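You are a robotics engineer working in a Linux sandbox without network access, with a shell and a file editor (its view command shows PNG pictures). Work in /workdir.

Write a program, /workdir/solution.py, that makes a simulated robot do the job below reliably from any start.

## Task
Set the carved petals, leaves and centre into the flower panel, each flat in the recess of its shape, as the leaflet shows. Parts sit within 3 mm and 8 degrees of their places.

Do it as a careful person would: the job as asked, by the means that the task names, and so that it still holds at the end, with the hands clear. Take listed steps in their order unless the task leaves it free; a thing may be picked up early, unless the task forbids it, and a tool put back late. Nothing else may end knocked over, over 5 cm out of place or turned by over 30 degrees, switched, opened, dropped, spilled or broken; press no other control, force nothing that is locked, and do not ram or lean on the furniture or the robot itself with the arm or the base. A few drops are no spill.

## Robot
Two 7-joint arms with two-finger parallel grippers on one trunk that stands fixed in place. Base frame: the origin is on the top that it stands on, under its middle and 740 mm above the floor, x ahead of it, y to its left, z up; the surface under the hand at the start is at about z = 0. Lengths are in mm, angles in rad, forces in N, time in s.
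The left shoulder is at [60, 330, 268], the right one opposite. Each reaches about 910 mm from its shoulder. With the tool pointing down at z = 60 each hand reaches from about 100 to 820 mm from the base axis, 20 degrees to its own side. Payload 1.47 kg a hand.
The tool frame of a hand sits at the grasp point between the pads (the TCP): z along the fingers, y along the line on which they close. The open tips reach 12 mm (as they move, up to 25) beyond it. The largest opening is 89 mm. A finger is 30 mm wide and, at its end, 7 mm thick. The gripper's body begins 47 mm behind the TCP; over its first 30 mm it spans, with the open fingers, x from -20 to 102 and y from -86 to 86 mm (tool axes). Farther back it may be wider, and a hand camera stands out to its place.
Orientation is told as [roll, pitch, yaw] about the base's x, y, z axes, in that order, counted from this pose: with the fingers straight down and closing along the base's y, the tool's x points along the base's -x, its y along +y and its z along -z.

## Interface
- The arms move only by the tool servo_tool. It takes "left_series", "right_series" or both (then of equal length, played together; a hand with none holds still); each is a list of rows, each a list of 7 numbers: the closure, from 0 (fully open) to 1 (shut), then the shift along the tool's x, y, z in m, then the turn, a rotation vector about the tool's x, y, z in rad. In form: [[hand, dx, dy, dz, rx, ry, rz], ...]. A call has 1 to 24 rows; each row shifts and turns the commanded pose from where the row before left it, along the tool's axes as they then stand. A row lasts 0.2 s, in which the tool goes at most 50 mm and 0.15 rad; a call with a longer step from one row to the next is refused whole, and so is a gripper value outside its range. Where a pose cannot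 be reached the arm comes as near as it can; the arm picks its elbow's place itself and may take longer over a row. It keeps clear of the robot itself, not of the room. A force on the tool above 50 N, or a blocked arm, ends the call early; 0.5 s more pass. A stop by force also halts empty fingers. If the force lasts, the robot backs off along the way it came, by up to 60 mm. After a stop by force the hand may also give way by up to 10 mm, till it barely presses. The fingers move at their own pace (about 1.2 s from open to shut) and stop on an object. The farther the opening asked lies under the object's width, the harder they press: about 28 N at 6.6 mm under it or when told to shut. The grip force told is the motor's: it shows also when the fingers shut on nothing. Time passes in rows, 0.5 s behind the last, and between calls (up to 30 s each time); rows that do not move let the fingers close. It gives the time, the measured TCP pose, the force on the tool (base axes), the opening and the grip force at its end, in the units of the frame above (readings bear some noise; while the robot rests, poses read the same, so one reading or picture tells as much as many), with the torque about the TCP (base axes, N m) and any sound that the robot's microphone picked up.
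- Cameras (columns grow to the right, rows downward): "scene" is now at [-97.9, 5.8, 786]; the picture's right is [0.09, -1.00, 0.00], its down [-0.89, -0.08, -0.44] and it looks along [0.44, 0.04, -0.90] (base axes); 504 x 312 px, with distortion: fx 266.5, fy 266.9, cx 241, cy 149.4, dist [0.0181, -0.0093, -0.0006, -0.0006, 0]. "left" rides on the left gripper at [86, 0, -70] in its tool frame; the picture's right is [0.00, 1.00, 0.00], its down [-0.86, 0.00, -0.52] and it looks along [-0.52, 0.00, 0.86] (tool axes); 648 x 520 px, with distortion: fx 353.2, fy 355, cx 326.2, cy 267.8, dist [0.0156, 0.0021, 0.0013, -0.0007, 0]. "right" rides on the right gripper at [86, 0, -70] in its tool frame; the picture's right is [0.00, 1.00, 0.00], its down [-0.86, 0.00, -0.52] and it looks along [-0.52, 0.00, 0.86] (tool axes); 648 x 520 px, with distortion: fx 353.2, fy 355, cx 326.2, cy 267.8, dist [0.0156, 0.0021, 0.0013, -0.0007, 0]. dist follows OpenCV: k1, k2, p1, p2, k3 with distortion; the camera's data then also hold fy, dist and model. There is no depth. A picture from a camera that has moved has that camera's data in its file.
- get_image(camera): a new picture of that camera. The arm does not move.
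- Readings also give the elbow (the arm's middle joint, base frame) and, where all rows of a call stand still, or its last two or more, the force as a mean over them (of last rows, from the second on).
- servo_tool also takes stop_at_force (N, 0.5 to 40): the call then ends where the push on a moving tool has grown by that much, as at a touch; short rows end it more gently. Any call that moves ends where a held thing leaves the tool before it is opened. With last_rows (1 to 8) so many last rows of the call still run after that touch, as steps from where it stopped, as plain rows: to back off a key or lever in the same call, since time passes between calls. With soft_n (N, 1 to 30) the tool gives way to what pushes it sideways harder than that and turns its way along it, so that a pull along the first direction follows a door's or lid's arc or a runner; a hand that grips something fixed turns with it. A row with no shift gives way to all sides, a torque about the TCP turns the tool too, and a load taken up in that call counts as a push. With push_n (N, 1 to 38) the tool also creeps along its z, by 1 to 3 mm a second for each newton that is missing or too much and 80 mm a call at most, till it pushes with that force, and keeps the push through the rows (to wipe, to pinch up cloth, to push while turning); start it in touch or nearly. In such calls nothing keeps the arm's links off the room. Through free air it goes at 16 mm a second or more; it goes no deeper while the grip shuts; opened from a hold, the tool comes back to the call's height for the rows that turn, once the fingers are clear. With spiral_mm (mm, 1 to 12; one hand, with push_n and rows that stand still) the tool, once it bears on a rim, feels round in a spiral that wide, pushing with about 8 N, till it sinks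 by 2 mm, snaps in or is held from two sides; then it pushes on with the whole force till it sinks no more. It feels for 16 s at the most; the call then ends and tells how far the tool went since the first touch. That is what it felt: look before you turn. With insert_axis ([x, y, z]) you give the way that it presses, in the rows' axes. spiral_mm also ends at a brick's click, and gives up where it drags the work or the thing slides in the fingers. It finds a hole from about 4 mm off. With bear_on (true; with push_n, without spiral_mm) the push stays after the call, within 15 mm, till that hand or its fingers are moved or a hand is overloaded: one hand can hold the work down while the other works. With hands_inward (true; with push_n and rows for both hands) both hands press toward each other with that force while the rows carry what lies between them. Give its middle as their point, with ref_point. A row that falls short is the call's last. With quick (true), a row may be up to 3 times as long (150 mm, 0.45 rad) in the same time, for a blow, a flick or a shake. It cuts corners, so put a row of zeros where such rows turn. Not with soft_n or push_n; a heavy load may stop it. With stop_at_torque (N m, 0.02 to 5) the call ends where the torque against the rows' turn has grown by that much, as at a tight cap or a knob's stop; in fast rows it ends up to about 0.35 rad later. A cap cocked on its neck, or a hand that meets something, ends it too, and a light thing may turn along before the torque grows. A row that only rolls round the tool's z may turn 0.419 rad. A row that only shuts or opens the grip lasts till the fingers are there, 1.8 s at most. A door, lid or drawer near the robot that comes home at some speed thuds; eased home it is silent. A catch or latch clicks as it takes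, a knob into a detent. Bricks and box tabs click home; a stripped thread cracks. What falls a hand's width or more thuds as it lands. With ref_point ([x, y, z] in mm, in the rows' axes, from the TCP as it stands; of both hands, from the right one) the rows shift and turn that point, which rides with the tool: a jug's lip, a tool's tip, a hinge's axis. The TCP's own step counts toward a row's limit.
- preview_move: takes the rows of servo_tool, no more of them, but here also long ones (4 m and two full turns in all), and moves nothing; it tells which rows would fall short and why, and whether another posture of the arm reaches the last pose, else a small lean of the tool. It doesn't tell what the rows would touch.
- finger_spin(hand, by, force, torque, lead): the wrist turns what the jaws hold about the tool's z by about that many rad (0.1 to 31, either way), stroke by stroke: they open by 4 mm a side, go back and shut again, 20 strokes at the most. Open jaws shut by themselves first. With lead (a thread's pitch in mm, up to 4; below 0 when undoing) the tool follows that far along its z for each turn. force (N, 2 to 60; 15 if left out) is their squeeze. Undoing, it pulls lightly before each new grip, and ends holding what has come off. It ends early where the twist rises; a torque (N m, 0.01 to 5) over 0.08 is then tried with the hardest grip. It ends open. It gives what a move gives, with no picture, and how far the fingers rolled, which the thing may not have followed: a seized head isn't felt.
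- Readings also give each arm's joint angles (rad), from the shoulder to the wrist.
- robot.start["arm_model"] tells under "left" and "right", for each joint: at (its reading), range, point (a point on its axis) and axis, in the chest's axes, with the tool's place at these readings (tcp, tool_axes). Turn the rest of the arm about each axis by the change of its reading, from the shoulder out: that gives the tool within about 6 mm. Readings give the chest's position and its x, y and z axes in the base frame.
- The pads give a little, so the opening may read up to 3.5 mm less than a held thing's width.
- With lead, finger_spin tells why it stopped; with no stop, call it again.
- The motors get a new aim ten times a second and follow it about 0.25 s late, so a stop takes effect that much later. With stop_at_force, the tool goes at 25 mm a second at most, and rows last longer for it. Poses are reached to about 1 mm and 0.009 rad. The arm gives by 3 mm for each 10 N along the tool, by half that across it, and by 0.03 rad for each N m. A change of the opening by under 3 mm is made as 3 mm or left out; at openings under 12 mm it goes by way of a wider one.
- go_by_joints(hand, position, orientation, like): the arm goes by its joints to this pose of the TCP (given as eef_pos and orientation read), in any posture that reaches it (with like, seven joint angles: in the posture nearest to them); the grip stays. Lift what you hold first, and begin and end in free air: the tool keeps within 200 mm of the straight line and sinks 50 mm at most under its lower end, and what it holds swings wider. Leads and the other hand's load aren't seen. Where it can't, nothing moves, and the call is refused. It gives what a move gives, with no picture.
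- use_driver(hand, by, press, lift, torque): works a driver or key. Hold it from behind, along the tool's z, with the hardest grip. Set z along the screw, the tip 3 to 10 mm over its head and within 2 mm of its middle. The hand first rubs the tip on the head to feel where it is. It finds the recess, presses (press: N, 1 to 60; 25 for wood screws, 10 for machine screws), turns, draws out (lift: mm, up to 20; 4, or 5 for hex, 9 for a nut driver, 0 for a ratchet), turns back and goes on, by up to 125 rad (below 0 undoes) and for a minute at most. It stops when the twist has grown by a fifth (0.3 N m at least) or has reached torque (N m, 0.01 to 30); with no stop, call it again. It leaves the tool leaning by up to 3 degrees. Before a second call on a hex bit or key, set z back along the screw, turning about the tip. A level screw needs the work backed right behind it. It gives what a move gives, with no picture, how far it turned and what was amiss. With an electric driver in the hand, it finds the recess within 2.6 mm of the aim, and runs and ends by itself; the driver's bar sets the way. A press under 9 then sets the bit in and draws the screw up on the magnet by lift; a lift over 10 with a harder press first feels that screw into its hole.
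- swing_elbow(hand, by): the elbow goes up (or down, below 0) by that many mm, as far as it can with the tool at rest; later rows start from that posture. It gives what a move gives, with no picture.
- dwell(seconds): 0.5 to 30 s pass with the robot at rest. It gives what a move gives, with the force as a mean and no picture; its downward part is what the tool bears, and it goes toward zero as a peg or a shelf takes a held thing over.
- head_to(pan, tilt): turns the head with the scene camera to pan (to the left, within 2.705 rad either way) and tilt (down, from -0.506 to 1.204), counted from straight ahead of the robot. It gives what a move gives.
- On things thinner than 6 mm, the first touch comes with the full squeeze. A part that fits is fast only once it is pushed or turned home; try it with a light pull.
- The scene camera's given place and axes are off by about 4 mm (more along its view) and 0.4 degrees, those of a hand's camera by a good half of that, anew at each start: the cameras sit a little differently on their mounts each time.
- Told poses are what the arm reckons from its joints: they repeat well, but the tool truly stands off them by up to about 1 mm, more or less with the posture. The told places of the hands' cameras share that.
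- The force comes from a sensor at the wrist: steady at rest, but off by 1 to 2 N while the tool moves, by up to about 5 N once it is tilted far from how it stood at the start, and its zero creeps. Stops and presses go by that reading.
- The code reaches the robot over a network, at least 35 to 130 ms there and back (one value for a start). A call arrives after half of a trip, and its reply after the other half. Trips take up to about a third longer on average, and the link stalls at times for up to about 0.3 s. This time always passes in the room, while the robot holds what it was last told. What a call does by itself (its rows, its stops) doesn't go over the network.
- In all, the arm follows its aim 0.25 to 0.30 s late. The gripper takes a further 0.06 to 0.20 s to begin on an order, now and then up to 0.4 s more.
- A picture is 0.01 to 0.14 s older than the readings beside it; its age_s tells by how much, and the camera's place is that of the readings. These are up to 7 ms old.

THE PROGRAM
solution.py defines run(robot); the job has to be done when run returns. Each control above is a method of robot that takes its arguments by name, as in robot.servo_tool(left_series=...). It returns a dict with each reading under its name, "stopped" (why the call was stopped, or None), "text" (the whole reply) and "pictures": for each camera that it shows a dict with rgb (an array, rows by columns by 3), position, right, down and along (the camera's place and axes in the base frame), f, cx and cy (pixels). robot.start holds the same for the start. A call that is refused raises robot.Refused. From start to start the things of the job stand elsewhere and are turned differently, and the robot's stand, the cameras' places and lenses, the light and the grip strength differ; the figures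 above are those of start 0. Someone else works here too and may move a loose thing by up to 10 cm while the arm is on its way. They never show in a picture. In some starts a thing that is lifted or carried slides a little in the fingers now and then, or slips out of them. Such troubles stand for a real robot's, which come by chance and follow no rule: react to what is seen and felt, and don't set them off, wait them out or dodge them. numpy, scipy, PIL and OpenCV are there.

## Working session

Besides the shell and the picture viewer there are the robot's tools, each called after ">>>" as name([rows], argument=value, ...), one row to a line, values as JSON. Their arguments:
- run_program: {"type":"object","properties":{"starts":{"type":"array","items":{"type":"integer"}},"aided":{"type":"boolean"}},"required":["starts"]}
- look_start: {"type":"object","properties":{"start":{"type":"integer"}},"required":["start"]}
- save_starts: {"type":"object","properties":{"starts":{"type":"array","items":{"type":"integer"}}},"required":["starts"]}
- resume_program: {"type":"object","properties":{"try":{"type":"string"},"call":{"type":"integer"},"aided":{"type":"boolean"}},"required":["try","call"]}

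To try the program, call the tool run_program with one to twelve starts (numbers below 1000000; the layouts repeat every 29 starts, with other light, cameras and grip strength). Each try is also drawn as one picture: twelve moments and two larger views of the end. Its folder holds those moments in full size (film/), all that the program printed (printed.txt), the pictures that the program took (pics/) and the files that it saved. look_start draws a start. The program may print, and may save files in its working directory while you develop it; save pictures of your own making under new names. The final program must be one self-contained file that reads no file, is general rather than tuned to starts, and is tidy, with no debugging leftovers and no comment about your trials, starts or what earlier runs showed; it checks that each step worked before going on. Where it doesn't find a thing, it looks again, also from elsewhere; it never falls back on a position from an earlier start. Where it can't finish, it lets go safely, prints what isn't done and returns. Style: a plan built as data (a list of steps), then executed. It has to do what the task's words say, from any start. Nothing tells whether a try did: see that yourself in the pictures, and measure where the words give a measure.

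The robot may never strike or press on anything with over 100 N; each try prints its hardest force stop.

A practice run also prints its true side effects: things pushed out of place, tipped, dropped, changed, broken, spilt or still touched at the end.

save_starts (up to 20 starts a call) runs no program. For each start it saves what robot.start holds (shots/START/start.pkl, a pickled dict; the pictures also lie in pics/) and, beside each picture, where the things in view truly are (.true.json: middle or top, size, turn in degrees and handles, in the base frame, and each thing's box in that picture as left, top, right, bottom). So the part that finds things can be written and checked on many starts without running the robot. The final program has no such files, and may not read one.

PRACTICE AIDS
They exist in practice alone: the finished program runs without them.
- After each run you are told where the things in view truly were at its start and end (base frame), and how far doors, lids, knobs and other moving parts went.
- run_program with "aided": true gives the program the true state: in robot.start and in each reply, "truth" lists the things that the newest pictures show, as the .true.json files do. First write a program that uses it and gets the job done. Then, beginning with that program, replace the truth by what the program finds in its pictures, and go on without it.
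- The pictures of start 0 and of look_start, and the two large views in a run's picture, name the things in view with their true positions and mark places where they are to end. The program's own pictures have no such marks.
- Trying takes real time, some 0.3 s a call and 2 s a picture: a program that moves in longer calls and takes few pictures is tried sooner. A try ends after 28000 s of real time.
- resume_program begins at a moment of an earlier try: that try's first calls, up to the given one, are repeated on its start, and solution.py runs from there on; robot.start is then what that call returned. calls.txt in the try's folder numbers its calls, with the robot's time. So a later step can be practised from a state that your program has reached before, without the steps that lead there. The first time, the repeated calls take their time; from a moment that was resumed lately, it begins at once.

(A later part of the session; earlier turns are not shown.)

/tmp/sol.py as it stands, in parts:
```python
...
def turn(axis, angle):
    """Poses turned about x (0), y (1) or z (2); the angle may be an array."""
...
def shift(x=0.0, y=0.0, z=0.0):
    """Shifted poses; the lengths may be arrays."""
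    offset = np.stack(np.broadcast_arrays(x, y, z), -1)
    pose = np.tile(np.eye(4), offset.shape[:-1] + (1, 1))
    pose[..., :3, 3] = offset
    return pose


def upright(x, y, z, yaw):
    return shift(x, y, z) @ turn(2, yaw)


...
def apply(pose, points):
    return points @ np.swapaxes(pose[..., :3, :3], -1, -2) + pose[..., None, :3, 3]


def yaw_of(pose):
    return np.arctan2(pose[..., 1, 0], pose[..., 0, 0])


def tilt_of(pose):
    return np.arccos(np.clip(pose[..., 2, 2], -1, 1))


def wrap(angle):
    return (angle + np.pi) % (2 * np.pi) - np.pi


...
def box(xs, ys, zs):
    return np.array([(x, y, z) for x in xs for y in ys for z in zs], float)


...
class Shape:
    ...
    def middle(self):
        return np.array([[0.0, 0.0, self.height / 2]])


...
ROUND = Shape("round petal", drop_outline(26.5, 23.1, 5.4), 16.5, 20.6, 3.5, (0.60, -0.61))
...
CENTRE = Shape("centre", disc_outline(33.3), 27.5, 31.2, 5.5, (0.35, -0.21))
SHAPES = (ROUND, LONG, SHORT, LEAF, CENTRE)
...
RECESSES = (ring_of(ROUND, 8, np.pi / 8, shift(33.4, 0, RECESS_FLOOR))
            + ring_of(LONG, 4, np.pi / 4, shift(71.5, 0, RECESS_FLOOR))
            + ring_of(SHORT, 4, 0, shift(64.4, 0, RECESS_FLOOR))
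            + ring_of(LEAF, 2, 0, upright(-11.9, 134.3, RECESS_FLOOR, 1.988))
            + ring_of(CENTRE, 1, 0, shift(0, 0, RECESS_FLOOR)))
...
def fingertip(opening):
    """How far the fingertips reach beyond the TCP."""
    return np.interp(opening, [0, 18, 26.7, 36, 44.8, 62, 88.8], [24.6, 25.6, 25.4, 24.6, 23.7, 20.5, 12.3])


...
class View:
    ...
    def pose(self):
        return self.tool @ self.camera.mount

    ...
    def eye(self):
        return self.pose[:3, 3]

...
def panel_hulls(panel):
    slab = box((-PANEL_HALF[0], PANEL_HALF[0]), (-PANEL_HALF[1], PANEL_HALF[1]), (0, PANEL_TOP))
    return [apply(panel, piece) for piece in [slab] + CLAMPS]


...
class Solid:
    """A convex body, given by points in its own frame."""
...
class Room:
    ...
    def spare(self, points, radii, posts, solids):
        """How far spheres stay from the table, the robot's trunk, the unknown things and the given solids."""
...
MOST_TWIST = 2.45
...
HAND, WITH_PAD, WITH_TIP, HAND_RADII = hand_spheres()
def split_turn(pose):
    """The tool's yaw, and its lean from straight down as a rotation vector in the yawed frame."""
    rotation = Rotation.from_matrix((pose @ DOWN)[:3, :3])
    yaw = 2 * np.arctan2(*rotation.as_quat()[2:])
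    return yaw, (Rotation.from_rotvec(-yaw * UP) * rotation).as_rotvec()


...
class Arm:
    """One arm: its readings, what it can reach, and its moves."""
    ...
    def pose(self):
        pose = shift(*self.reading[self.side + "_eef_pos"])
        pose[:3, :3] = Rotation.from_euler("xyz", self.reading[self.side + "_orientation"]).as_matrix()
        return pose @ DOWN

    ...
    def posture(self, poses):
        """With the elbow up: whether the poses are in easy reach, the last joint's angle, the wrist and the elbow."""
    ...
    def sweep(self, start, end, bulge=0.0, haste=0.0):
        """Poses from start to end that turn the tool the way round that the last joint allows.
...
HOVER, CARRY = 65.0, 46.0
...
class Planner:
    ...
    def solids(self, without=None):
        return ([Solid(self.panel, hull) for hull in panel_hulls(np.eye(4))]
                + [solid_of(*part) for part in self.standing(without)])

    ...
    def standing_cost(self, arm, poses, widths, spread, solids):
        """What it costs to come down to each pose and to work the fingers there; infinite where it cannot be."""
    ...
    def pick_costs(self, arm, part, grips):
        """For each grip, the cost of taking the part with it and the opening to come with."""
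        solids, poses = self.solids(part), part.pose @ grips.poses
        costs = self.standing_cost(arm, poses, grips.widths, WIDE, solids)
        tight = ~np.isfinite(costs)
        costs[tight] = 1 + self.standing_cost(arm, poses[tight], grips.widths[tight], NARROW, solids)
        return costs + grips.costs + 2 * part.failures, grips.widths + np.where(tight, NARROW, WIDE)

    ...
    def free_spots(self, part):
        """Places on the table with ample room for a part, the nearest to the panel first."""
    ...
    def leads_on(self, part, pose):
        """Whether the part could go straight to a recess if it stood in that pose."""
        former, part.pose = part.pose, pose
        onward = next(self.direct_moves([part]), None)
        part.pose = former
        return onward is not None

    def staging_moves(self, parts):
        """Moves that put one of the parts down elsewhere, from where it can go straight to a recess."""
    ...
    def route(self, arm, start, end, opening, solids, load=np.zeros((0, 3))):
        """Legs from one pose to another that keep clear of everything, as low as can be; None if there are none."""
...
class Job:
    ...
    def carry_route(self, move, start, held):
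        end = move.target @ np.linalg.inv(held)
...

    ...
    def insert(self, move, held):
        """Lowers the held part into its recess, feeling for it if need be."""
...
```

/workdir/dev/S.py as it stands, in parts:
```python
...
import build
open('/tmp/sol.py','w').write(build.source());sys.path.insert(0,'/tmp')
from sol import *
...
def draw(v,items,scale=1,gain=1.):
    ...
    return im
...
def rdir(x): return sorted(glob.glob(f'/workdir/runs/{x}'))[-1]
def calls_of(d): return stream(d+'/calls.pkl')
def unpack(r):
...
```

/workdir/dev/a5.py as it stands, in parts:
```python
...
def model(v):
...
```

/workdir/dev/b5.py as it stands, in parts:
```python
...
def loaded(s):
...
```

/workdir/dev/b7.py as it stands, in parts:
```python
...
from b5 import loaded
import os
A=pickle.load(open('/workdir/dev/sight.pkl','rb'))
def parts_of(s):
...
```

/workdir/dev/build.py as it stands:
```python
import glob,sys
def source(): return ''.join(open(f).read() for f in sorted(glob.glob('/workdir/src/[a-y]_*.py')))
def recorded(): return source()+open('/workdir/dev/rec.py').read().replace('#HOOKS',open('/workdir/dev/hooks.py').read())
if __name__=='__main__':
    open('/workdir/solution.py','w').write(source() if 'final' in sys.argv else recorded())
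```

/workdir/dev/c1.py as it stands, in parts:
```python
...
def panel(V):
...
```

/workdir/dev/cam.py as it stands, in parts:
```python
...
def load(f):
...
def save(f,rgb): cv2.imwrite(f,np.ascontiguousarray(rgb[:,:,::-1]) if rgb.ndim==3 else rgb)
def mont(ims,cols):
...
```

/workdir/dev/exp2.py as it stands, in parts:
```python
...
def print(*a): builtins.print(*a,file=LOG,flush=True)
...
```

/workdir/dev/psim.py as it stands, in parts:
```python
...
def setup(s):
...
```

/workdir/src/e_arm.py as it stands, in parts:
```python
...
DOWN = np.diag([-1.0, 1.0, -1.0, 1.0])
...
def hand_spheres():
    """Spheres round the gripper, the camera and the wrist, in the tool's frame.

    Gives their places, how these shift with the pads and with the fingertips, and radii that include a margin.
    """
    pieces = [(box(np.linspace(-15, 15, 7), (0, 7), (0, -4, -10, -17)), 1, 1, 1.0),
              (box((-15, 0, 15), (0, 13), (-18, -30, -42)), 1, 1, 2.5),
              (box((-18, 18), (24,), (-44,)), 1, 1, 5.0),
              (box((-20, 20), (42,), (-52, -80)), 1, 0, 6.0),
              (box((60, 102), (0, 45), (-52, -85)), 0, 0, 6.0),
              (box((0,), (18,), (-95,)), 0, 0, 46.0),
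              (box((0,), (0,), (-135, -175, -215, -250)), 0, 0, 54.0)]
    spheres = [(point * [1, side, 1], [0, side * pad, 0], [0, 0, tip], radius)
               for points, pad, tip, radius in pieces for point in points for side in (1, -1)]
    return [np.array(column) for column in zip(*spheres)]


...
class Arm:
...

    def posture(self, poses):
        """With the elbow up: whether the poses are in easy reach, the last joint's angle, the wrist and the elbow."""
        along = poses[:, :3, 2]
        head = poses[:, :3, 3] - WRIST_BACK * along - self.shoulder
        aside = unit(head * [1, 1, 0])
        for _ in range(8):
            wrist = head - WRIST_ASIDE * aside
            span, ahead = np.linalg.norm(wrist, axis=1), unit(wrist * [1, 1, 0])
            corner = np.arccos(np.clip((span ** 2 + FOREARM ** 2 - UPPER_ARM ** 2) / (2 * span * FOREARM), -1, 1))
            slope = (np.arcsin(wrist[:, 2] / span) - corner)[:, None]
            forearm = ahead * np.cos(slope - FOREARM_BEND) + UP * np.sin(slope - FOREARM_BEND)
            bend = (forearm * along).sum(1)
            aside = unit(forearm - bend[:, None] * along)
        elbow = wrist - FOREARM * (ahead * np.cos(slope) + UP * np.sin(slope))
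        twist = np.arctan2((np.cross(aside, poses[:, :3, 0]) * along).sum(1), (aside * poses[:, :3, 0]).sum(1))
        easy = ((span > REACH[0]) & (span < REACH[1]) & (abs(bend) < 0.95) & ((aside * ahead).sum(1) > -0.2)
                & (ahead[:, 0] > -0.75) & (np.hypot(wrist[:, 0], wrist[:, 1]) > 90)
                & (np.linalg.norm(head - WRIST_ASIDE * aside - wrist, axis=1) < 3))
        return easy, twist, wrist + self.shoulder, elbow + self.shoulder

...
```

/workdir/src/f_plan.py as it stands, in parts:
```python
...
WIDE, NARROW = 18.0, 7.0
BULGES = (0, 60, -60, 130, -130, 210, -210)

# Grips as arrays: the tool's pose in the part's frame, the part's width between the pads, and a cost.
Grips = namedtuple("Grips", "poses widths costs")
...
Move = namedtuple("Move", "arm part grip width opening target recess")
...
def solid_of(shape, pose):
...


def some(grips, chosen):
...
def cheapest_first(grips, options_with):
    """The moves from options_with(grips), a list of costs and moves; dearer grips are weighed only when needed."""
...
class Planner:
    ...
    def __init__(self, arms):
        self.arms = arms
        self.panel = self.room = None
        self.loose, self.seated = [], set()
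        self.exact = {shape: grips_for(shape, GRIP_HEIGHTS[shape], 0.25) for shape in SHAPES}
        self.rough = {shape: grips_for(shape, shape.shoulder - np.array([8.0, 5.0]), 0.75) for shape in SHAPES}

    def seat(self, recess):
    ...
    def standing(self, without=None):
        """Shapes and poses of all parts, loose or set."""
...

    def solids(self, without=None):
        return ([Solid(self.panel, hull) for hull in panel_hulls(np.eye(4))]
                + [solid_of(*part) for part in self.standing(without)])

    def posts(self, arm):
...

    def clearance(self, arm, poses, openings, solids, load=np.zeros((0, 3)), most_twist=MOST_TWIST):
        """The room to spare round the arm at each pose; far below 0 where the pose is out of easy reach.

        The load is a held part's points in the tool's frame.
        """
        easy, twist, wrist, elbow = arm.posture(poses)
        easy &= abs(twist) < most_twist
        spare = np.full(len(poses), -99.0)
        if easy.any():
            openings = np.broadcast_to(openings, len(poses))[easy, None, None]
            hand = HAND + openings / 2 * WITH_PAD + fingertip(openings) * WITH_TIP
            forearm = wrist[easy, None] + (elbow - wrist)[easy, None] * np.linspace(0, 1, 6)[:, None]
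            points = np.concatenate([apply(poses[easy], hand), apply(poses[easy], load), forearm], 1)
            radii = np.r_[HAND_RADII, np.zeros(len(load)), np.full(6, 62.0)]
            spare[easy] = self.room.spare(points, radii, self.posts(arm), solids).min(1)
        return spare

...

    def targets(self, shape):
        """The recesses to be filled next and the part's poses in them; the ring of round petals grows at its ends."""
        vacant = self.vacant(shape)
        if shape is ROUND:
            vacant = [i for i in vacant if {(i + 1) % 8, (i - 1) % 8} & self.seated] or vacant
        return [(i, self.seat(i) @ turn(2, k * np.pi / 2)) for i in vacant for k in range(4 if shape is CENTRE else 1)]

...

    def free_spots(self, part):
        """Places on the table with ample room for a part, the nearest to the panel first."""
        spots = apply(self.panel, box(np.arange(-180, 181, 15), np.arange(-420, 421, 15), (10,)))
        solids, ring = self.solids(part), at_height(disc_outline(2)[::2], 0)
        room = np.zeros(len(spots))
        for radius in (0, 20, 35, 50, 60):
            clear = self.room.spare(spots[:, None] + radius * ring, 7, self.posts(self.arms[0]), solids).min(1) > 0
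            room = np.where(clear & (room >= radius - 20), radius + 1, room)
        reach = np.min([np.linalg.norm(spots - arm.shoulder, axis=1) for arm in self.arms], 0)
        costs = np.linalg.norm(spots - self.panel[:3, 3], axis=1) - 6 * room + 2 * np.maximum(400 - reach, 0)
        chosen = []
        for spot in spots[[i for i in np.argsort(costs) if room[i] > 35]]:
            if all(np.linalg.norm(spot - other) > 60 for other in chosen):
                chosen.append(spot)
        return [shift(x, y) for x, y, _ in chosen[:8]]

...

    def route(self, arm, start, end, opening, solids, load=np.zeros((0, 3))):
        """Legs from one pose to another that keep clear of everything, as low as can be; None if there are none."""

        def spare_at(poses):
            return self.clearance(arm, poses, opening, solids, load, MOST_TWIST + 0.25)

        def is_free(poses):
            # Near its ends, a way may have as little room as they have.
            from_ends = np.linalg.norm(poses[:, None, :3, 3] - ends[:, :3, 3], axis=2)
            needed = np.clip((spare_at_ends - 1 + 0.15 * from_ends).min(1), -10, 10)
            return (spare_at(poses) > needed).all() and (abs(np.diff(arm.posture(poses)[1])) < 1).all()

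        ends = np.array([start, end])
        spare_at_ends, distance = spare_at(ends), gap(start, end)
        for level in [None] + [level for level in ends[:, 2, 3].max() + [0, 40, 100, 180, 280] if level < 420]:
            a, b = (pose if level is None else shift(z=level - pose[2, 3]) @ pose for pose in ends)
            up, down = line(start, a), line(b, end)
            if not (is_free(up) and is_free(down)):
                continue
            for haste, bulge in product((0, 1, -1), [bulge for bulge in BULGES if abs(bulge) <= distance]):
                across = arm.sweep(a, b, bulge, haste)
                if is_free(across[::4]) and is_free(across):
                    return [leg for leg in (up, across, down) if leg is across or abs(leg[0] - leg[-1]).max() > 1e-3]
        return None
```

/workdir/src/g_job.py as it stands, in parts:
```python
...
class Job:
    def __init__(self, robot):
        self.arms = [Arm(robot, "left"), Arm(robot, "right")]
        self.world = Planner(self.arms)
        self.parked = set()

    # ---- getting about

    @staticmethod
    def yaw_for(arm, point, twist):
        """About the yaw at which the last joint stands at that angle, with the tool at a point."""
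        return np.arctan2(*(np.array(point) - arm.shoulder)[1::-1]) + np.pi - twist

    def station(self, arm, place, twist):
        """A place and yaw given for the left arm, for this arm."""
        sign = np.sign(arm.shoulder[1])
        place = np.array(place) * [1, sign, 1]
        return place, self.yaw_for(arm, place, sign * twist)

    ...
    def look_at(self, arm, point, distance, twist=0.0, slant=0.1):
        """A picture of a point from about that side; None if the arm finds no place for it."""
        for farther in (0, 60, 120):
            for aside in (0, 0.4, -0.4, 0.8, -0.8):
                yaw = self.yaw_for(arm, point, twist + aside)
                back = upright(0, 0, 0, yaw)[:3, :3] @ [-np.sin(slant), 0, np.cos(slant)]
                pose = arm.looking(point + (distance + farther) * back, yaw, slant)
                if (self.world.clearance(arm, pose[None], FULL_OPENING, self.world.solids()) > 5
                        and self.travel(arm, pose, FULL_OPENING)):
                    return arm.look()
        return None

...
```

View /workdir/dev/o.png

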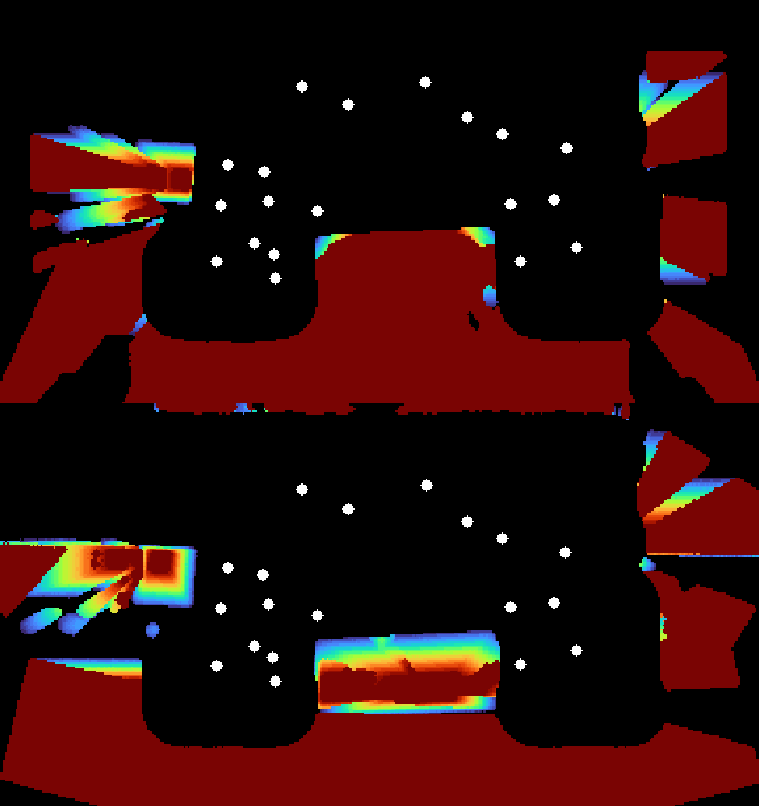

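```bash
cd /workdir/dev && export OMP_NUM_THREADS=1 OPENBLAS_NUM_THREADS=1; cat > t2.py <<'E'
from psim import *
job=setup(0);w=job.world
for xy in((84,-183),(199,296)):
    p=min(w.loose,key=lambda p:np.linalg.norm(p.pose[:2,3]-xy))
    g=w.rough[p.shape];print(p.shape.name,np.degrees(yaw_of(p.pose)),len(g.costs))
    for a in job.arms:
        easy,tw,wr,el=a.posture(p.pose@g.poses);c,o=w.pick_costs(a,p,g)
        print(a.side,'easy',(easy&(abs(tw)<MOST_TWIST)).sum(),'ok',np.isfinite(c).sum(),c.min())
        for i in np.argsort(c)[:3]:
            T=p.pose@g.poses[i];y,l=split_turn(T);h=shift(z=HOVER)@T
            print('   ',np.degrees(wrap(y)).round(),np.degrees(l).round(),tw[i],wr[i],w.route(a,a.aim,h,o[i],w.solids()) is not None)
    print(w.free_spots(p)and[s[:2,3] for s in w.free_spots(p)])
E
python t2.py
```

```text
round petal 54.46123127780839 2160
left easy 1244 ok 125 1.3633587469047035
    159.0 [  0. -20.  -0.] -0.7860460607906072 [ 142.11 -147.53  282.85] True
    174.0 [  0. -20.   0.] -0.957352802058128 [ 139.74 -125.74  279.47] True
    174.0 [  0. -20.   0.] -0.9645405448504053 [ 135.51 -125.02  281.03] True
right easy 160 ok 12 2.1098412238761814
    -96.0 [  0. -27.   0.] -0.02393434170617181 [  87.1  -136.93  291.68] True
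    -111.0 [  0. -27.   0.] 0.06788462726570658 [ 104.98 -142.04  291.61] False
    -96.0 [  0. -27.   0.] -0.023690254420355005 [  87.46 -133.38  292.86] True
[array([106.62,  15.  ]), array([ 421.99, -209.47]), array([  91.89, -150.02]), array([361.21, 255.43]), array([271.21, 255.28]), array([421.01, 375.53]), array([271.06, 345.28]), array([ 197.12, -284.84])]
short petal -125.36767440565225 2160
left easy 147 ok 0 inf
    -125.0 [ 0.  0. -0.] -1.1700706522283686 [127.28 315.28 276.83] False
    55.0 [0. 0. 0.] 1.9715220013614247 [127.28 315.28 276.83] False
    -140.0 [ 0.  0. -0.] -0.9084406264742545 [127.02 315.32 276.82] False
right easy 1235 ok 386 0.33624168655034437
    -140.0 [ 0.  0. -0.] 0.6579961926677592 [184.58 224.83 276.82] False
    -140.0 [ 0.  0. -0.] 0.6532814143060277 [188.08 228.1  276.82] False
    -125.0 [ 0.  0. -0.] 0.39282434698496493 [187.48 228.93 276.83] False
[array([106.62,  15.  ]), array([ 421.99, -209.47]), array([271.19, 270.28]), array([361.21, 255.43]), array([271.09, 330.28]), array([421.01, 375.53]), array([211.16, 285.18]), array([ 121.87, -134.97])]
```

```bash
cd /workdir && export OMP_NUM_THREADS=1 OPENBLAS_NUM_THREADS=1; cat > dev/ed.py <<'E'
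def sub(f,a,b):
    f='/workdir/'+f;s=open(f).read();assert s.count(a)==1,(f,a[:50],s.count(a));open(f,'w').write(s.replace(a,b))
def between(f,a,b,new):
    f='/workdir/'+f;s=open(f).read();i=s.index(a);j=s.index(b,i) if b else len(s);open(f,'w').write(s[:i]+new+s[j:])
E
cd dev; python - <<'E'
from ed import *
sub('src/f_plan.py','''        for level in [None] + [level for level in ends[:, 2, 3].max() + [0, 40, 100, 180, 280] if level < 420]:
            a, b = (pose if level is None else shift(z=level - pose[2, 3]) @ pose for pose in ends)
''','''        for level in np.unique(np.minimum(ends[:, 2, 3].min() + [0, 20, 50, 100, 180, 280], 420)):
            a, b = (shift(z=max(0, level - pose[2, 3])) @ pose for pose in ends)
''')
E
cat > t2.py <<'E'
from psim import *
job=setup(0);w=job.world
p=min(w.loose,key=lambda p:np.linalg.norm(p.pose[:2,3]-(199,296)));g=w.rough[p.shape];a=job.arms[1];c,o=w.pick_costs(a,p,g);i=c.argmin()
h=shift(z=HOVER)@p.pose@g.poses[i];print(w.route(a,a.aim,h,o[i],w.solids()) is not None, w.clearance(a,a.sweep(a.aim,h),50,w.solids()))
w.seated={1,2,3,4,5,6,7};g=w.exact[ROUND];a=job.arms[0];T=w.seat(0)@g.poses
L=np.linalg.inv(w.seat(0))@T
res=[]
for extra in(0,NARROW): res.append(w.clearance(a,T,g.widths+extra,w.solids()))
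m=np.minimum(*res)
for i in np.argsort(-m)[:12]:
    y,l=split_turn(g.poses[i]);print(np.degrees(wrap(y)).round(),np.degrees(l[1]).round(),g.poses[i][:3,3],g.costs[i].round(2),res[0][i].round(2),res[1][i].round(2))
E
python t2.py
```

```text
False [41.31 38.02 34.77 31.52 28.27 25.02 21.77 18.52 15.27 12.03  8.78  5.53  2.28 -0.97  4.72 15.14 24.04 32.96 42.24 49.24 51.2  50.35 52.21 55.87 61.45 68.68 77.4  87.02 97.47 97.68 94.43 91.18 87.93
 84.68 81.43 73.82 64.82 56.92 51.87 48.01 46.1  43.1  41.72 40.15 41.86 43.06 42.76 45.54 48.6  51.75 54.97 58.28 61.67 63.22 64.25 65.37 66.57 67.85 69.22 70.67 68.67 64.61 60.97 57.78 55.09 52.9
 50.32 46.06 42.24 38.89 36.04 33.72 31.95 25.57 19.66 14.6  10.53  7.56]
105.0 -27.0 [-0.02  0.48 39.54] 2.49 -1.16 1.47
105.0 -27.0 [ 0.9  -2.96 37.73] 2.14 -2.35 -1.97
-120.0 -27.0 [-0.53 -1.74 39.56] 2.64 -1.88 -2.46
90.0 -27.0 [-0.   -7.08 35.91] 1.64 -2.52 -1.99
105.0 -20.0 [ 0.05  0.21 37.96] 2.05 -2.72 -1.11
105.0 -27.0 [ 0.9  -2.96 35.23] 1.51 -2.79 -1.97
105.0 0.0 [-2.34  9.13 33.91] 1.04 -2.94 0.25
105.0 0.0 [-2.34  9.13 36.41] 1.66 -2.94 0.25
75.0 0.0 [-2.34 -9.13 36.41] 1.66 -2.94 0.25
75.0 0.0 [-2.34 -9.13 33.91] 1.04 -2.94 0.25
105.0 -10.0 [-1.16  4.73 37.59] 1.89 -2.95 0.22
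90.0 -27.0 [-0.   -3.51 37.72] 1.87 -2.97 -2.45
```

```bash
cd /workdir/dev && export OMP_NUM_THREADS=1 OPENBLAS_NUM_THREADS=1; cat > t2.py <<'E'
from psim import *
job=setup(0);w=job.world
w.seated={1,2,3,4,5,6,7};g=w.exact[ROUND]
def clr(T,o):
    o=o[:,None,None];hand=HAND+o/2*WITH_PAD+fingertip(o)*WITH_TIP
    s=w.room.spare(apply(T,hand),HAND_RADII,[],w.solids());return s.min(1),s.argmin(1)
w.room.distance[:]=100
T=w.seat(0)@g.poses
(r0,a0),(r1,a1)=clr(T,g.widths),clr(T,g.widths+NARROW);m=np.minimum(r0,r1)
for i in np.argsort(-m)[:14]:
    y,l=split_turn(g.poses[i]);print(np.degrees(wrap(y)).round(),np.degrees(l[1]).round(),'along %.1f'%(apply(np.linalg.inv(g.poses[i]),np.array([[0,0,8.5]]))[0,0]),g.costs[i].round(2),r0[i].round(2),r1[i].round(2),HAND[a0[i]],[a.posture(T[i:i+1])[0][0] for a in job.arms])
E
python t2.py
```

```text
-75.0 30.0 along -14.6 2.47 -0.1 1.05 [10. -0.  0.] [np.True_, np.True_]
75.0 30.0 along -14.6 2.47 -0.1 1.05 [10.  0.  0.] [np.False_, np.True_]
90.0 42.0 along -14.7 2.05 -0.53 -0.27 [-15.   0. -18.] [np.False_, np.True_]
-90.0 42.0 along -14.7 2.05 -0.53 -0.27 [-15.  -0. -18.] [np.True_, np.True_]
-75.0 42.0 along -15.0 2.32 -1.06 -0.64 [-15.  -0. -18.] [np.True_, np.True_]
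75.0 42.0 along -15.0 2.32 -1.06 -0.64 [-15.   0. -18.] [np.True_, np.True_]
-105.0 -27.0 along 14.5 2.49 -1.16 1.47 [-10.  -0.   0.] [np.False_, np.True_]
105.0 -27.0 along 14.5 2.49 -1.16 1.47 [-10.   0.   0.] [np.True_, np.True_]
105.0 42.0 along -14.4 2.32 -1.51 -0.59 [0. 7. 0.] [np.False_, np.True_]
-105.0 42.0 along -14.4 2.32 -1.51 -0.59 [ 0. -7.  0.] [np.True_, np.True_]
105.0 42.0 along -10.4 2.26 -1.82 -0.63 [-15.   0. -18.] [np.False_, np.True_]
-105.0 42.0 along -10.4 2.26 -1.82 -0.63 [-15.  -0. -18.] [np.True_, np.True_]
105.0 55.0 along -14.8 2.14 -1.95 -0.07 [-15.   0. -18.] [np.False_, np.True_]
-105.0 55.0 along -14.8 2.14 -1.95 -0.07 [-15.  -0. -18.] [np.True_, np.True_]
```

```bash
cd /workdir/dev && export OMP_NUM_THREADS=1 OPENBLAS_NUM_THREADS=1; python - <<'E'
from ed import *
sub('src/e_arm.py','''              (box((-15, 0, 15), (0, 13), (-18, -30, -42)), 1, 1, 2.5),
''','''              (box((-15, 0, 15), (0, 13), (-21,)), 1, 1, 1.5),
              (box((-15, 0, 15), (0, 13), (-30, -42)), 1, 1, 2.5),
''')
sub('src/f_plan.py','''    def route(self, arm, start, end, opening, solids, load=np.zeros((0, 3))):
        """Legs from one pose to another that keep clear of everything, as low as can be; None if there are none."""

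''','''    def route(self, arm, start, end, opening, solids, load=NO_LOAD):
        """Legs from one pose to another that keep clear of everything, if need be by way of the table's middle."""
        legs = self.way(arm, start, end, opening, solids, load)
        for height, twist in product((150, 300), (0, -1.5, 1.5)):
            place = self.panel[:3, 3] + [-30, 0, height]
            hub = upright(*place, arm.yaw_for(place, twist)) @ DOWN
            if not legs and self.clearance(arm, hub[None], opening, solids, load) > 10:
                onward = self.way(arm, hub, end, opening, solids, load)
                inward = onward and self.way(arm, start, hub, opening, solids, load)
                legs = inward and inward + onward
        return legs

    def way(self, arm, start, end, opening, solids, load):
        """Legs up, across and down that keep clear of everything, as low as can be; None if there are none."""

''')
sub('src/f_plan.py','load=np.zeros((0, 3)), most','load=NO_LOAD, most')
sub('src/f_plan.py','BULGES = (0, 60, -60, 130, -130, 210, -210)\n','BULGES = (0, 60, -60, 130, -130, 210, -210)\nNO_LOAD = np.zeros((0, 3))\n')
between('src/g_job.py','    @staticmethod\n    def yaw_for','    def station','')
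sub('src/g_job.py','''    def station(self, arm, place, twist):''','''    @staticmethod
    def station(arm, place, twist):''')
sub('src/g_job.py','self.yaw_for(arm, place, sign * twist)','arm.yaw_for(place, sign * twist)')
sub('src/g_job.py','self.yaw_for(arm, point, twist + aside)','arm.yaw_for(point, twist + aside)')
sub('src/e_arm.py','''    def posture(self, poses):''','''    def yaw_for(self, point, twist):
        """About the yaw at which the last joint stands at that angle, with the tool at a point."""
        return np.arctan2(*(point - self.shoulder)[1::-1]) + np.pi - twist

    def posture(self, poses):''')
E
(python psim.py 0 2 4 6 8 10 12 14 > /tmp/p1.txt &  python psim.py 1 3 5 7 9 11 13 > /tmp/p2.txt; wait); cat /tmp/p1.txt /tmp/p2.txt
```

```text
1 10s/1 FAIL7 [array([  91., -405.])] st11(138,193) L15:42 ^15:100
3 57s/49 FAIL7 [array([ 300., -369.])] L14:-20 L15:-20 st17(456,111) L17:-20 FAIL18 []
5 21s/14 L6:-27 st7(495,-282) st11(76,124) L11:-27 L14:-20 L17:20
7 51s/40 L5:-27 L6:-19 st7(129,-206) L10:-20 L11:20 st15(214,59)
9 66s/57 FAIL7 [array([ 166., -273.])] st11(548,100) st15(144,254) st17(485,-347) L17:55 ^17:74
11 12s/2 ^0:100 ^1:100 ^2:100 L4:-20 L6:-27 FAIL7 [array([  65., -441.])] st10(105,167) L10:-20 L10:-20 st11(29,-128) L11:42 ^11:70 L11:-20 L14:-27 L15:-27
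13 50s/44 FAIL7 [array([ 440., -155.])]Traceback (most recent call last):
  File "/workdir/dev/psim.py", line 1, in <module>
    from b7 import *
  File "/workdir/dev/b7.py", line 1, in <module>
    from S import *
  File "/workdir/dev/S.py", line 7, in <module>
    np.set_printoptions(precision=2,suppress=True,linewidth=200)
    ^^
NameError: name 'np' is not defined
```

```bash
cd /workdir/dev && export OMP_NUM_THREADS=1 OPENBLAS_NUM_THREADS=1; python - <<'E'
from ed import *
sub('dev/S.py',"open('/tmp/sol.py','w').write(build.source());sys.path.insert(0,'/tmp')","import os\nopen(f'/tmp/sol{os.getpid()}.tmp','w').write(build.source());os.replace(f'/tmp/sol{os.getpid()}.tmp','/tmp/sol.py');sys.dont_write_bytecode=True;sys.path.insert(0,'/tmp')")
E
cat > t2.py <<'E'
from psim import *
for s in (1,3,9):
  job=setup(s);w=job.world;g=w.exact[ROUND];print(s,w.panel[:2,3])
  for k in range(8):
    w.seated=set(range(8))-{k};out=[]
    for a in job.arms:
        c=w.standing_cost(a,w.seat(k)@g.poses,g.widths,NARROW,w.solids())+g.costs
        for i in np.argsort(c)[:3]:
            if np.isfinite(c[i]): y,l=split_turn(g.poses[i]);out.append('%s(%d,%d,%.1f)'%(a.side[0],np.degrees(wrap(y)).round(),np.degrees(l[1]).round(),c[i]))
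    print('  ',k,*out)
E
python t2.py
```

```text
1 [ 326.18 -149.33]
   0
   1 l(90,42,3.5)
   2 l(90,42,3.5)
   3 l(-90,42,3.4)
   4
   5 l(-90,42,3.3)
   6 l(-90,42,3.4)
   7 l(90,42,3.3)
3 [323.11 -52.34]
   0
   1
   2
   3 l(-90,42,3.6)
   4
   5 l(-90,42,3.6)
   6 l(-90,42,3.6)
   7 l(90,42,3.5)
9 [ 325.01 -151.04]
   0
   1 l(90,42,3.5)
   2 l(90,42,3.5) l(-90,42,3.6)
   3 l(-90,42,3.4)
   4
   5 l(-90,42,3.3)
   6 l(-90,42,3.4)
   7 l(90,42,3.3)
```

```bash
cd /workdir/dev && export OMP_NUM_THREADS=1 OPENBLAS_NUM_THREADS=1; cat > t2.py <<'E'
from psim import *
job=setup(1);w=job.world;g=w.exact[ROUND]
idx=[i for i in range(len(g.costs)) if abs(np.degrees(split_turn(g.poses[i])[1][1])-42)<1 and abs(abs(np.degrees(wrap(split_turn(g.poses[i])[0])))-90)<1 and abs(g.costs[i]-2.05)<.02]
for k in range(8):
  w.seated=set(range(8))-{k}
  for i in idx:
    T=(w.seat(k)@g.poses[i])[None];o=[]
    for a in job.arms:
        e,tw,wr,el=a.posture(T);o.append('%s e%d tw%5.2f span%4d cl%5.1f'%(a.side[0],e[0],tw[0],np.linalg.norm(wr-a.shoulder),w.clearance(a,T,30,w.solids())[0]))
    print(k,'back',-T[0,:2,2],*o)
a=job.arms[1];print({k:np.array(v).round(2).tolist() for k,v in a.model.items()})
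E
python t2.py
```

```text
0 back [-0.26  0.62] l e0 tw 2.47 span 429 cl-99.0 r e1 tw 2.64 span 364 cl-99.0
0 back [ 0.26 -0.62] l e0 tw-3.00 span 667 cl-99.0 r e1 tw-2.57 span 313 cl-99.0
1 back [-0.62  0.26] l e1 tw-2.31 span 387 cl  0.9 r e1 tw 2.53 span 263 cl-99.0
1 back [ 0.62 -0.26] l e1 tw 2.73 span 616 cl-99.0 r e1 tw-2.74 span 403 cl-99.0
2 back [-0.62 -0.26] l e1 tw-2.35 span 462 cl  0.9 r e0 tw 2.76 span 207 cl-99.0
2 back [0.62 0.26] l e1 tw 2.41 span 499 cl -7.5 r e1 tw-3.02 span 440 cl-99.0
3 back [-0.26 -0.62] l e1 tw-2.62 span 586 cl-99.0 r e0 tw-2.61 span 179 cl-99.0
3 back [0.26 0.62] l e1 tw 2.28 span 395 cl  0.9 r e1 tw 2.96 span 407 cl-99.0
4 back [ 0.26 -0.62] l e0 tw-3.10 span 661 cl-99.0 r e1 tw-2.63 span 251 cl-99.0
4 back [-0.26  0.62] l e0 tw 2.84 span 429 cl-99.0 r e1 tw 2.72 span 312 cl-99.0
5 back [ 0.62 -0.26] l e0 tw 2.58 span 647 cl-99.0 r e1 tw-2.82 span 363 cl-99.0
5 back [-0.62  0.26] l e1 tw-2.19 span 426 cl  0.9 r e1 tw 2.56 span 200 cl-99.0
6 back [0.62 0.26] l e1 tw 2.30 span 557 cl-28.3 r e1 tw-3.10 span 432 cl-99.0
6 back [-0.62 -0.26] l e1 tw-2.25 span 524 cl  0.9 r e0 tw 3.00 span 200 cl-99.0
7 back [0.26 0.62] l e1 tw 2.18 span 447 cl  0.9 r e1 tw 2.87 span 431 cl-99.0
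7 back [-0.26 -0.62] l e0 tw-2.49 span 627 cl-99.0 r e1 tw-2.56 span 221 cl-99.0Traceback (most recent call last):
  File "/workdir/dev/t2.py", line 11, in <module>
    a=job.arms[1];print({k:np.array(v).round(2).tolist() for k,v in a.model.items()})
                           ~~~~~~~~~~~~~~~~~^^^
numpy._core._exceptions._UFuncOutputCastingError: Cannot cast ufunc 'multiply' output from dtype('float64') to dtype('bool') with casting rule 'same_kind'
```

```bash
cd /workdir/dev && python - <<'E'
from S import *
st=pickle.load(open('/workdir/shots/0/start.pkl','rb'))
for k,v in st['arm_model']['right'].items(): print(k,np.array(v).tolist())
print(st['text'][-900:])
C=calls_of(rdir('012*'))
for n,(name,k,r) in enumerate(C):
    if name=='servo_tool' and n%3==0:
        s='left' if 'left_series' in k else 'right'
        a=Arm(type('R',(),dict(start=unpack(C[0][2])))(),s);a.reading=r
        print(n,s[0],r[s+'_joint angles'],np.round(a.posture(a.pose[None])[1],2),np.degrees(split_turn(a.pose)[1][1]).round(),[l.split(':')[1] for l in r['text'].split('\n') if 'allow' in l])
E
```

```text
at [1.36258, -0.46181, -1.12783, 2.15915, -0.44244, 1.22592, -2.70369]
range [[-3.05433, 3.05433], [-2.02458, 2.05949], [-3.05433, 3.05433], [-0.05236, 3.15905], [-3.05433, 3.05433], [-1.65806, 3.10669], [-3.05433, 3.05433]]
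point [[60.0, -330.0, 0.0], [60.0, -330.0, 0.0], [33.0, -457.8, 262.3], [83.6, -447.8, 272.4], [411.0, -331.2, 222.5], [411.0, -331.2, 222.5], [479.9, -299.0, 125.6]]
axis [[0.0, 0.0, 1.0], [-0.9784, 0.2067, 0.0], [-0.0921, -0.436, 0.8952], [-0.2522, 0.8799, 0.4026], [0.8524, 0.399, -0.338], [-0.424, 0.9056, -0.0004], [0.0003, -0.0003, -1.0]]
slides [False, False, False, False, False, False, False]
tcp [479.9, -299.0, -24.2]
tool_axes [[-1.0, 0.0, -0.0003], [0.0, 1.0, -0.0003], [0.0003, -0.0003, -1.0]]
clock: 0.0
left_eef_pos: [444.2, 129.7, 260.4]
left_orientation: [0.0, 0.0, 0.0]
left_force: [0.0, 0.0, 0.0]
left_torque: [0.0, 0.0, 0.0]
left_gripper_width: 88.8
left_grasp_force: 0.0
left_joint angles: [0.988, -0.159, -0.476, 2.1, -0.079, 1.185, -2.595]
left_elbow: [80.0, 343.9, 564.9]
right_eef_pos: [480.0, -298.6, 243.7]
right_orientation: [0.0, 0.0, 0.0]
right_force: [0.0, 0.0, 0.0]
right_torque: [0.0, 0.0, 0.0]
right_gripper_width: 88.8
right_grasp_force: 0.0
right_joint angles: [1.363, -0.463, -1.127, 2.159, -0.443, 1.225, -2.704]
right_elbow: [84.0, -448.0, 539.9]
chest position: [-0.1, 0.1, 268.1]
chest axes: [[1.0, 0.0004, 0.0], [-0.0004, 1.0, 0.0], [0.0, 0.0, 1.0]]
head pan, tilt: [0.094, 1.117]
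3 r [1.075, -0.321, -0.852, 1.95, -0.246, 1.414, -1.63] [-1.84] -0.0 [' [4.887, -2.094]']
6 r [0.112, -0.379, -0.632, 1.997, -0.216, 1.456, 1.002] [0.8] -0.0 [' [2.094, -4.887]']
9 l [0.014, -0.4, -0.459, 2.054, -0.171, 1.454, 0.733] [-0.57] -0.0 [' [4.887, -2.443]']
12 l [1.677, -0.89, -0.838, 2.26, -0.077, 1.583, -1.59] [2.23] 31.0 [' [2.618, -5.411]']
18 l [-0.232, -0.503, -0.072, 2.243, -0.447, 1.761, 2.272] [-2.24] 31.0 [' [6.283, -0.873]']
21 l [0.072, -0.368, -0.593, 1.998, -0.206, 1.456, 0.993] [-0.8] 0.0 [' [4.887, -2.094]']
27 r [0.628, -0.497, -0.766, 2.276, -0.572, 0.75, 0.41] [-0.01] 31.0 [' [2.967, -3.84]']
39 r [0.796, -0.379, 0.442, 2.789, -0.667, 0.497, 1.593] [1.75] 31.0 [' [2.793, -4.887]']
42 r [0.702, -0.11, 0.274, 2.494, -0.016, 0.764, 1.789] [1.82] 2.0 [' [1.222, -4.887]']
63 r [0.387, -0.094, -0.569, 2.808, -0.133, 0.419, 1.18] [1.09] 0.0 [' [1.92, -4.887]']
69 r [1.161, 0.164, -0.141, 2.409, 0.026, 0.571, -0.176] [-0.14] -0.0 [' [3.84, -2.967]']
72 r [1.215, 0.197, -0.201, 2.402, 0.073, 0.545, -0.216] [-0.16] 0.0 [' [4.014, -2.967]']
81 r [0.925, 0.241, -0.813, 2.491, 0.367, 0.515, -1.84] [-1.57] 0.0 [' [5.411, -1.396]']
87 r [1.063, 0.112, 0.007, 2.478, 0.005, 0.546, 0.674] [0.67] 0.0 [' [2.443, -3.84]']
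90 r [1.056, 0.014, 0.016, 2.456, 0.005, 0.665, 0.677] [0.68] 0.0 [' [2.269, -3.665]']
93 r [0.705, 0.054, -0.525, 2.389, 0.044, 0.709, -0.302] [-0.27] -0.0 [' [3.316, -2.618]']
96 r [0.705, 0.056, -0.525, 2.393, 0.045, 0.703, -0.311] [-0.28] -0.0 [' [3.316, -2.618]']
99 r [0.738, 0.248, -0.534, 2.417, 0.255, 0.525, -0.464] [-0.28] -0.0 [' [4.014, -2.793]']
102 r [0.756, -0.173, -0.548, 2.229, -0.101, 1.061, -0.195] [-0.28] 0.0 [' [3.316, -3.491]']
```

```bash
cd /workdir/dev && export OMP_NUM_THREADS=1 OPENBLAS_NUM_THREADS=1; python - <<'E'
from ed import *
between('src/f_plan.py','    def targets(self','    def free_spots','''    def seating_costs(self, arm, target, grips, seated):
        """For each grip, the cost of setting a part into the target pose beside these seated parts."""
        key = (arm, target.tobytes(), grips.poses.tobytes(), frozenset(seated))
        if key not in self.remembered:
            solids = self.panel_solids() + [solid_of(RECESSES[i].shape, self.seat(i)) for i in seated]
            self.remembered[key] = self.standing_cost(arm, target @ grips.poses, grips.widths, NARROW, solids)
        return self.remembered[key]

    @cached_property
    def keystone(self):
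        """The recess that closes the ring of round petals.

        Only a corner of a leaning finger fits between two neighbours, so it is the one where that is easiest.
        """
        grips = self.exact[ROUND]
        grips = some(grips, tilt_of(grips.poses @ DOWN) > 0.7)
        return min(range(8), key=lambda i: min(
            (self.seating_costs(arm, self.seat(i), grips, set(range(8)) - {i}) + grips.costs).min() for arm in self.arms))

    def targets(self, shape):
        """The recesses to be filled next and the part's poses in them; the ring of round petals grows at its ends."""
        vacant = self.vacant(shape)
        if shape is ROUND and len(vacant) > 1:
            vacant = [i for i in vacant if i != self.keystone]
            vacant = [i for i in vacant if {(i + 1) % 8, (i - 1) % 8} & self.seated] or vacant
        return [(i, self.seat(i) @ turn(2, k * np.pi / 2)) for i in vacant for k in range(4 if shape is CENTRE else 1)]

    def direct_moves(self, parts):
        """Moves that take one of the parts (all of one kind) straight to a recess, the cheapest first."""
        targets = self.targets(parts[0].shape)

        def options_with(grips):
            options = []
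            for arm in self.arms:
                places = np.array([self.seating_costs(arm, seat, grips, self.seated) for _, seat in targets])
                usable = np.isfinite(places).any(0)
                fitting, places = some(grips, usable), places[:, usable]
                for part in parts if usable.any() else []:
                    costs, openings = self.pick_costs(arm, part, fitting)
                    totals = costs + places + np.linalg.norm(arm.aim[:3, 3] - part.pose[:3, 3]) / 600
                    for t, g in zip(*np.unravel_index(np.argsort(totals, axis=None)[:4], totals.shape)):
                        options.append((totals[t, g], Move(arm, part, fitting.poses[g], fitting.widths[g],
                                                           openings[g], targets[t][1], targets[t][0])))
            return [option for option in options if np.isfinite(option[0])]

        return cheapest_first(self.exact[parts[0].shape], options_with)

''')
sub('src/f_plan.py','''    def solids(self, without=None):
        return ([Solid(self.panel, hull) for hull in panel_hulls(np.eye(4))]
                + [solid_of(*part) for part in self.standing(without)])
''','''    def panel_solids(self):
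        return [Solid(self.panel, hull) for hull in panel_hulls(np.eye(4))]

    def solids(self, without=None):
        return self.panel_solids() + [solid_of(*part) for part in self.standing(without)]
''')
sub('src/f_plan.py',"self.loose, self.seated = [], set()\n","self.loose, self.seated, self.remembered = [], set(), {}\n")
E
python - <<'E'
from b7 import *
for s in range(29):
    c=[sum(sh is k for sh,_ in parts_of(s)) for k in SHAPES]
    if c!=[8,4,4,2,1]: print(s,c,[(x[1][:2,3].round(),round(x[2],2),x[3]) for x in A[s] if x[0]=='centre'])
E
(python psim.py 0 2 4 6 8 10 12 14 > /tmp/p1.txt &  python psim.py 1 3 5 7 9 11 13 > /tmp/p2.txt; wait); cat /tmp/p1.txt /tmp/p2.txt
```

```text
3 [8, 4, 4, 2, 0] []
0 18s/6 ^1:50 ^3:100 L6:-20 FAIL7 [array([  84., -183.])] ^8:100 ^9:180 st10(73,112) L10:-20 st11(231,449) L11:-27 ^12:100 ^13:100
2 8s/1 ^1:70 st7(334,-401) ^7:65 st15(108,214) L15:-20 L17:-27
4 7s/1 st7(250,-231) ^7:280 st11(439,-12) L15:-20
6 8s/2 FAIL7 [array([ 178., -337.])] ^8:71
8 8s/1 L3:-20 st5(239,-357) L6:-27 FAIL7 [array([  88., -238.])] L15:-27
10 8s/1 FAIL7 [array([ 183., -372.])] ^9:100 L15:-20 L17:-27
12 7s/1 st7(483,-152) ^7:279 FAIL11 [array([145., 396.])] L15:-20
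14 6s/1 st7(504,-167) ^7:65 L11:-27 L15:-20
1 6s/1 FAIL7 [array([  91., -405.])] st11(138,193) L15:42 ^15:100
3 6s/1 L6:20 L14:-20 L15:-20 st17(456,111) L17:-20 FAIL18 []
5 8s/1 L3:-27 L6:20 st7(212,-410) ^7:280 st11(76,124) L11:-27 L14:-20 L17:20
7 9s/1 L4:-27 L5:-19 st7(129,-206) ^7:280 L10:-20 L11:20 st15(214,59)
9 7s/1 st7(165,-272) st11(548,100) st15(144,254) st17(485,-347) L17:55 ^17:74
11 9s/1 ^0:100 ^1:100 ^2:100 L4:-20 L6:-27 FAIL7 [array([  65., -441.])] st10(105,167) L10:-20 L10:-20 st11(29,-128) L11:42 ^11:70 L11:-20 L14:-27 L15:-27
13 6s/1 L4:-26 ^7:280
```

```bash
cd /workdir/dev && export OMP_NUM_THREADS=1 OPENBLAS_NUM_THREADS=1; cat > t2.py <<'E'
from psim import *
for s,xy in((6,(178,-337)),(0,(84,-183)),(1,(91,-405)),(11,(65,-441))):
  job=setup(s);w=job.world;p=min(w.loose,key=lambda p:np.linalg.norm(p.pose[:2,3]-xy));w.loose=[q for q in w.loose if q.shape is not ROUND or q is p]
  w.seated=set(range(8))-{w.keystone};print(s,'key',w.keystone,w.panel[:2,3]);g=w.rough[ROUND]
  for a in job.arms:
    c,o=w.pick_costs(a,p,g);print('  ',a.side,np.isfinite(c).sum(),c.min().round(1),end='')
  print()
  print('  ',[(sp[:2,3].round().tolist(),sum(w.leads_on(p,sp@turn(2,k*np.pi/8)) for k in range(16))) for sp in w.free_spots(p)])
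  for m in islice(w.staging_moves([p]),4):
    a=m.arm;hover=shift(z=HOVER)@m.part.pose@m.grip
    print('     ',a.side,m.target[:2,3],bool(job.carry_route(m,shift(z=CARRY-HOVER)@hover,np.linalg.inv(m.grip))),bool(w.route(a,a.aim,hover,m.opening,w.solids())))
E
python t2.py; python - <<'E'
from b5 import *
V,q=loaded(3);save('o.png',mont([cv2.resize(draw(v,[]),None,fx=.6,fy=.6) for v in V],4))
E
```

```text
6 key 7 [325.35 -52.87]
   left 133 0.5   right 0 inf
   [([371.0, -338.0], 3), ([475.0, -52.0], 2), ([175.0, -8.0], 0), ([475.0, 23.0], 2), ([476.0, -127.0], 2), ([146.0, -143.0], 2), ([416.0, -383.0], 2), ([356.0, -398.0], 2)]
0 key 0 [271.64   0.28]
   left 125 1.4   right 12 2.1
   [([107.0, 15.0], 0), ([437.0, -224.0], 0), ([452.0, -284.0], 0), ([362.0, -360.0], 0), ([422.0, -344.0], 0), ([272.0, -270.0], 0), ([92.0, -150.0], 0), ([361.0, 255.0], 0)]
1 key 7 [ 326.18 -149.33]
   left 0 inf   right 0 inf
   [([461.0, 91.0], 4), ([446.0, -404.0], 0), ([356.0, -434.0], 2), ([476.0, -149.0], 1), ([476.0, -209.0], 1), ([326.0, 106.0], 0), ([476.0, -74.0], 1), ([446.0, 151.0], 0)]
11 key 5 [ 273.69 -200.25]
   left 0 inf   right 0 inf
   [([108.0, -51.0], 0), ([408.0, 40.0], 1), ([334.0, -485.0], 0), ([363.0, 85.0], 0), ([424.0, -140.0], 4), ([424.0, -275.0], 2), ([289.0, -530.0], 0), ([394.0, -515.0], 0)]
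```

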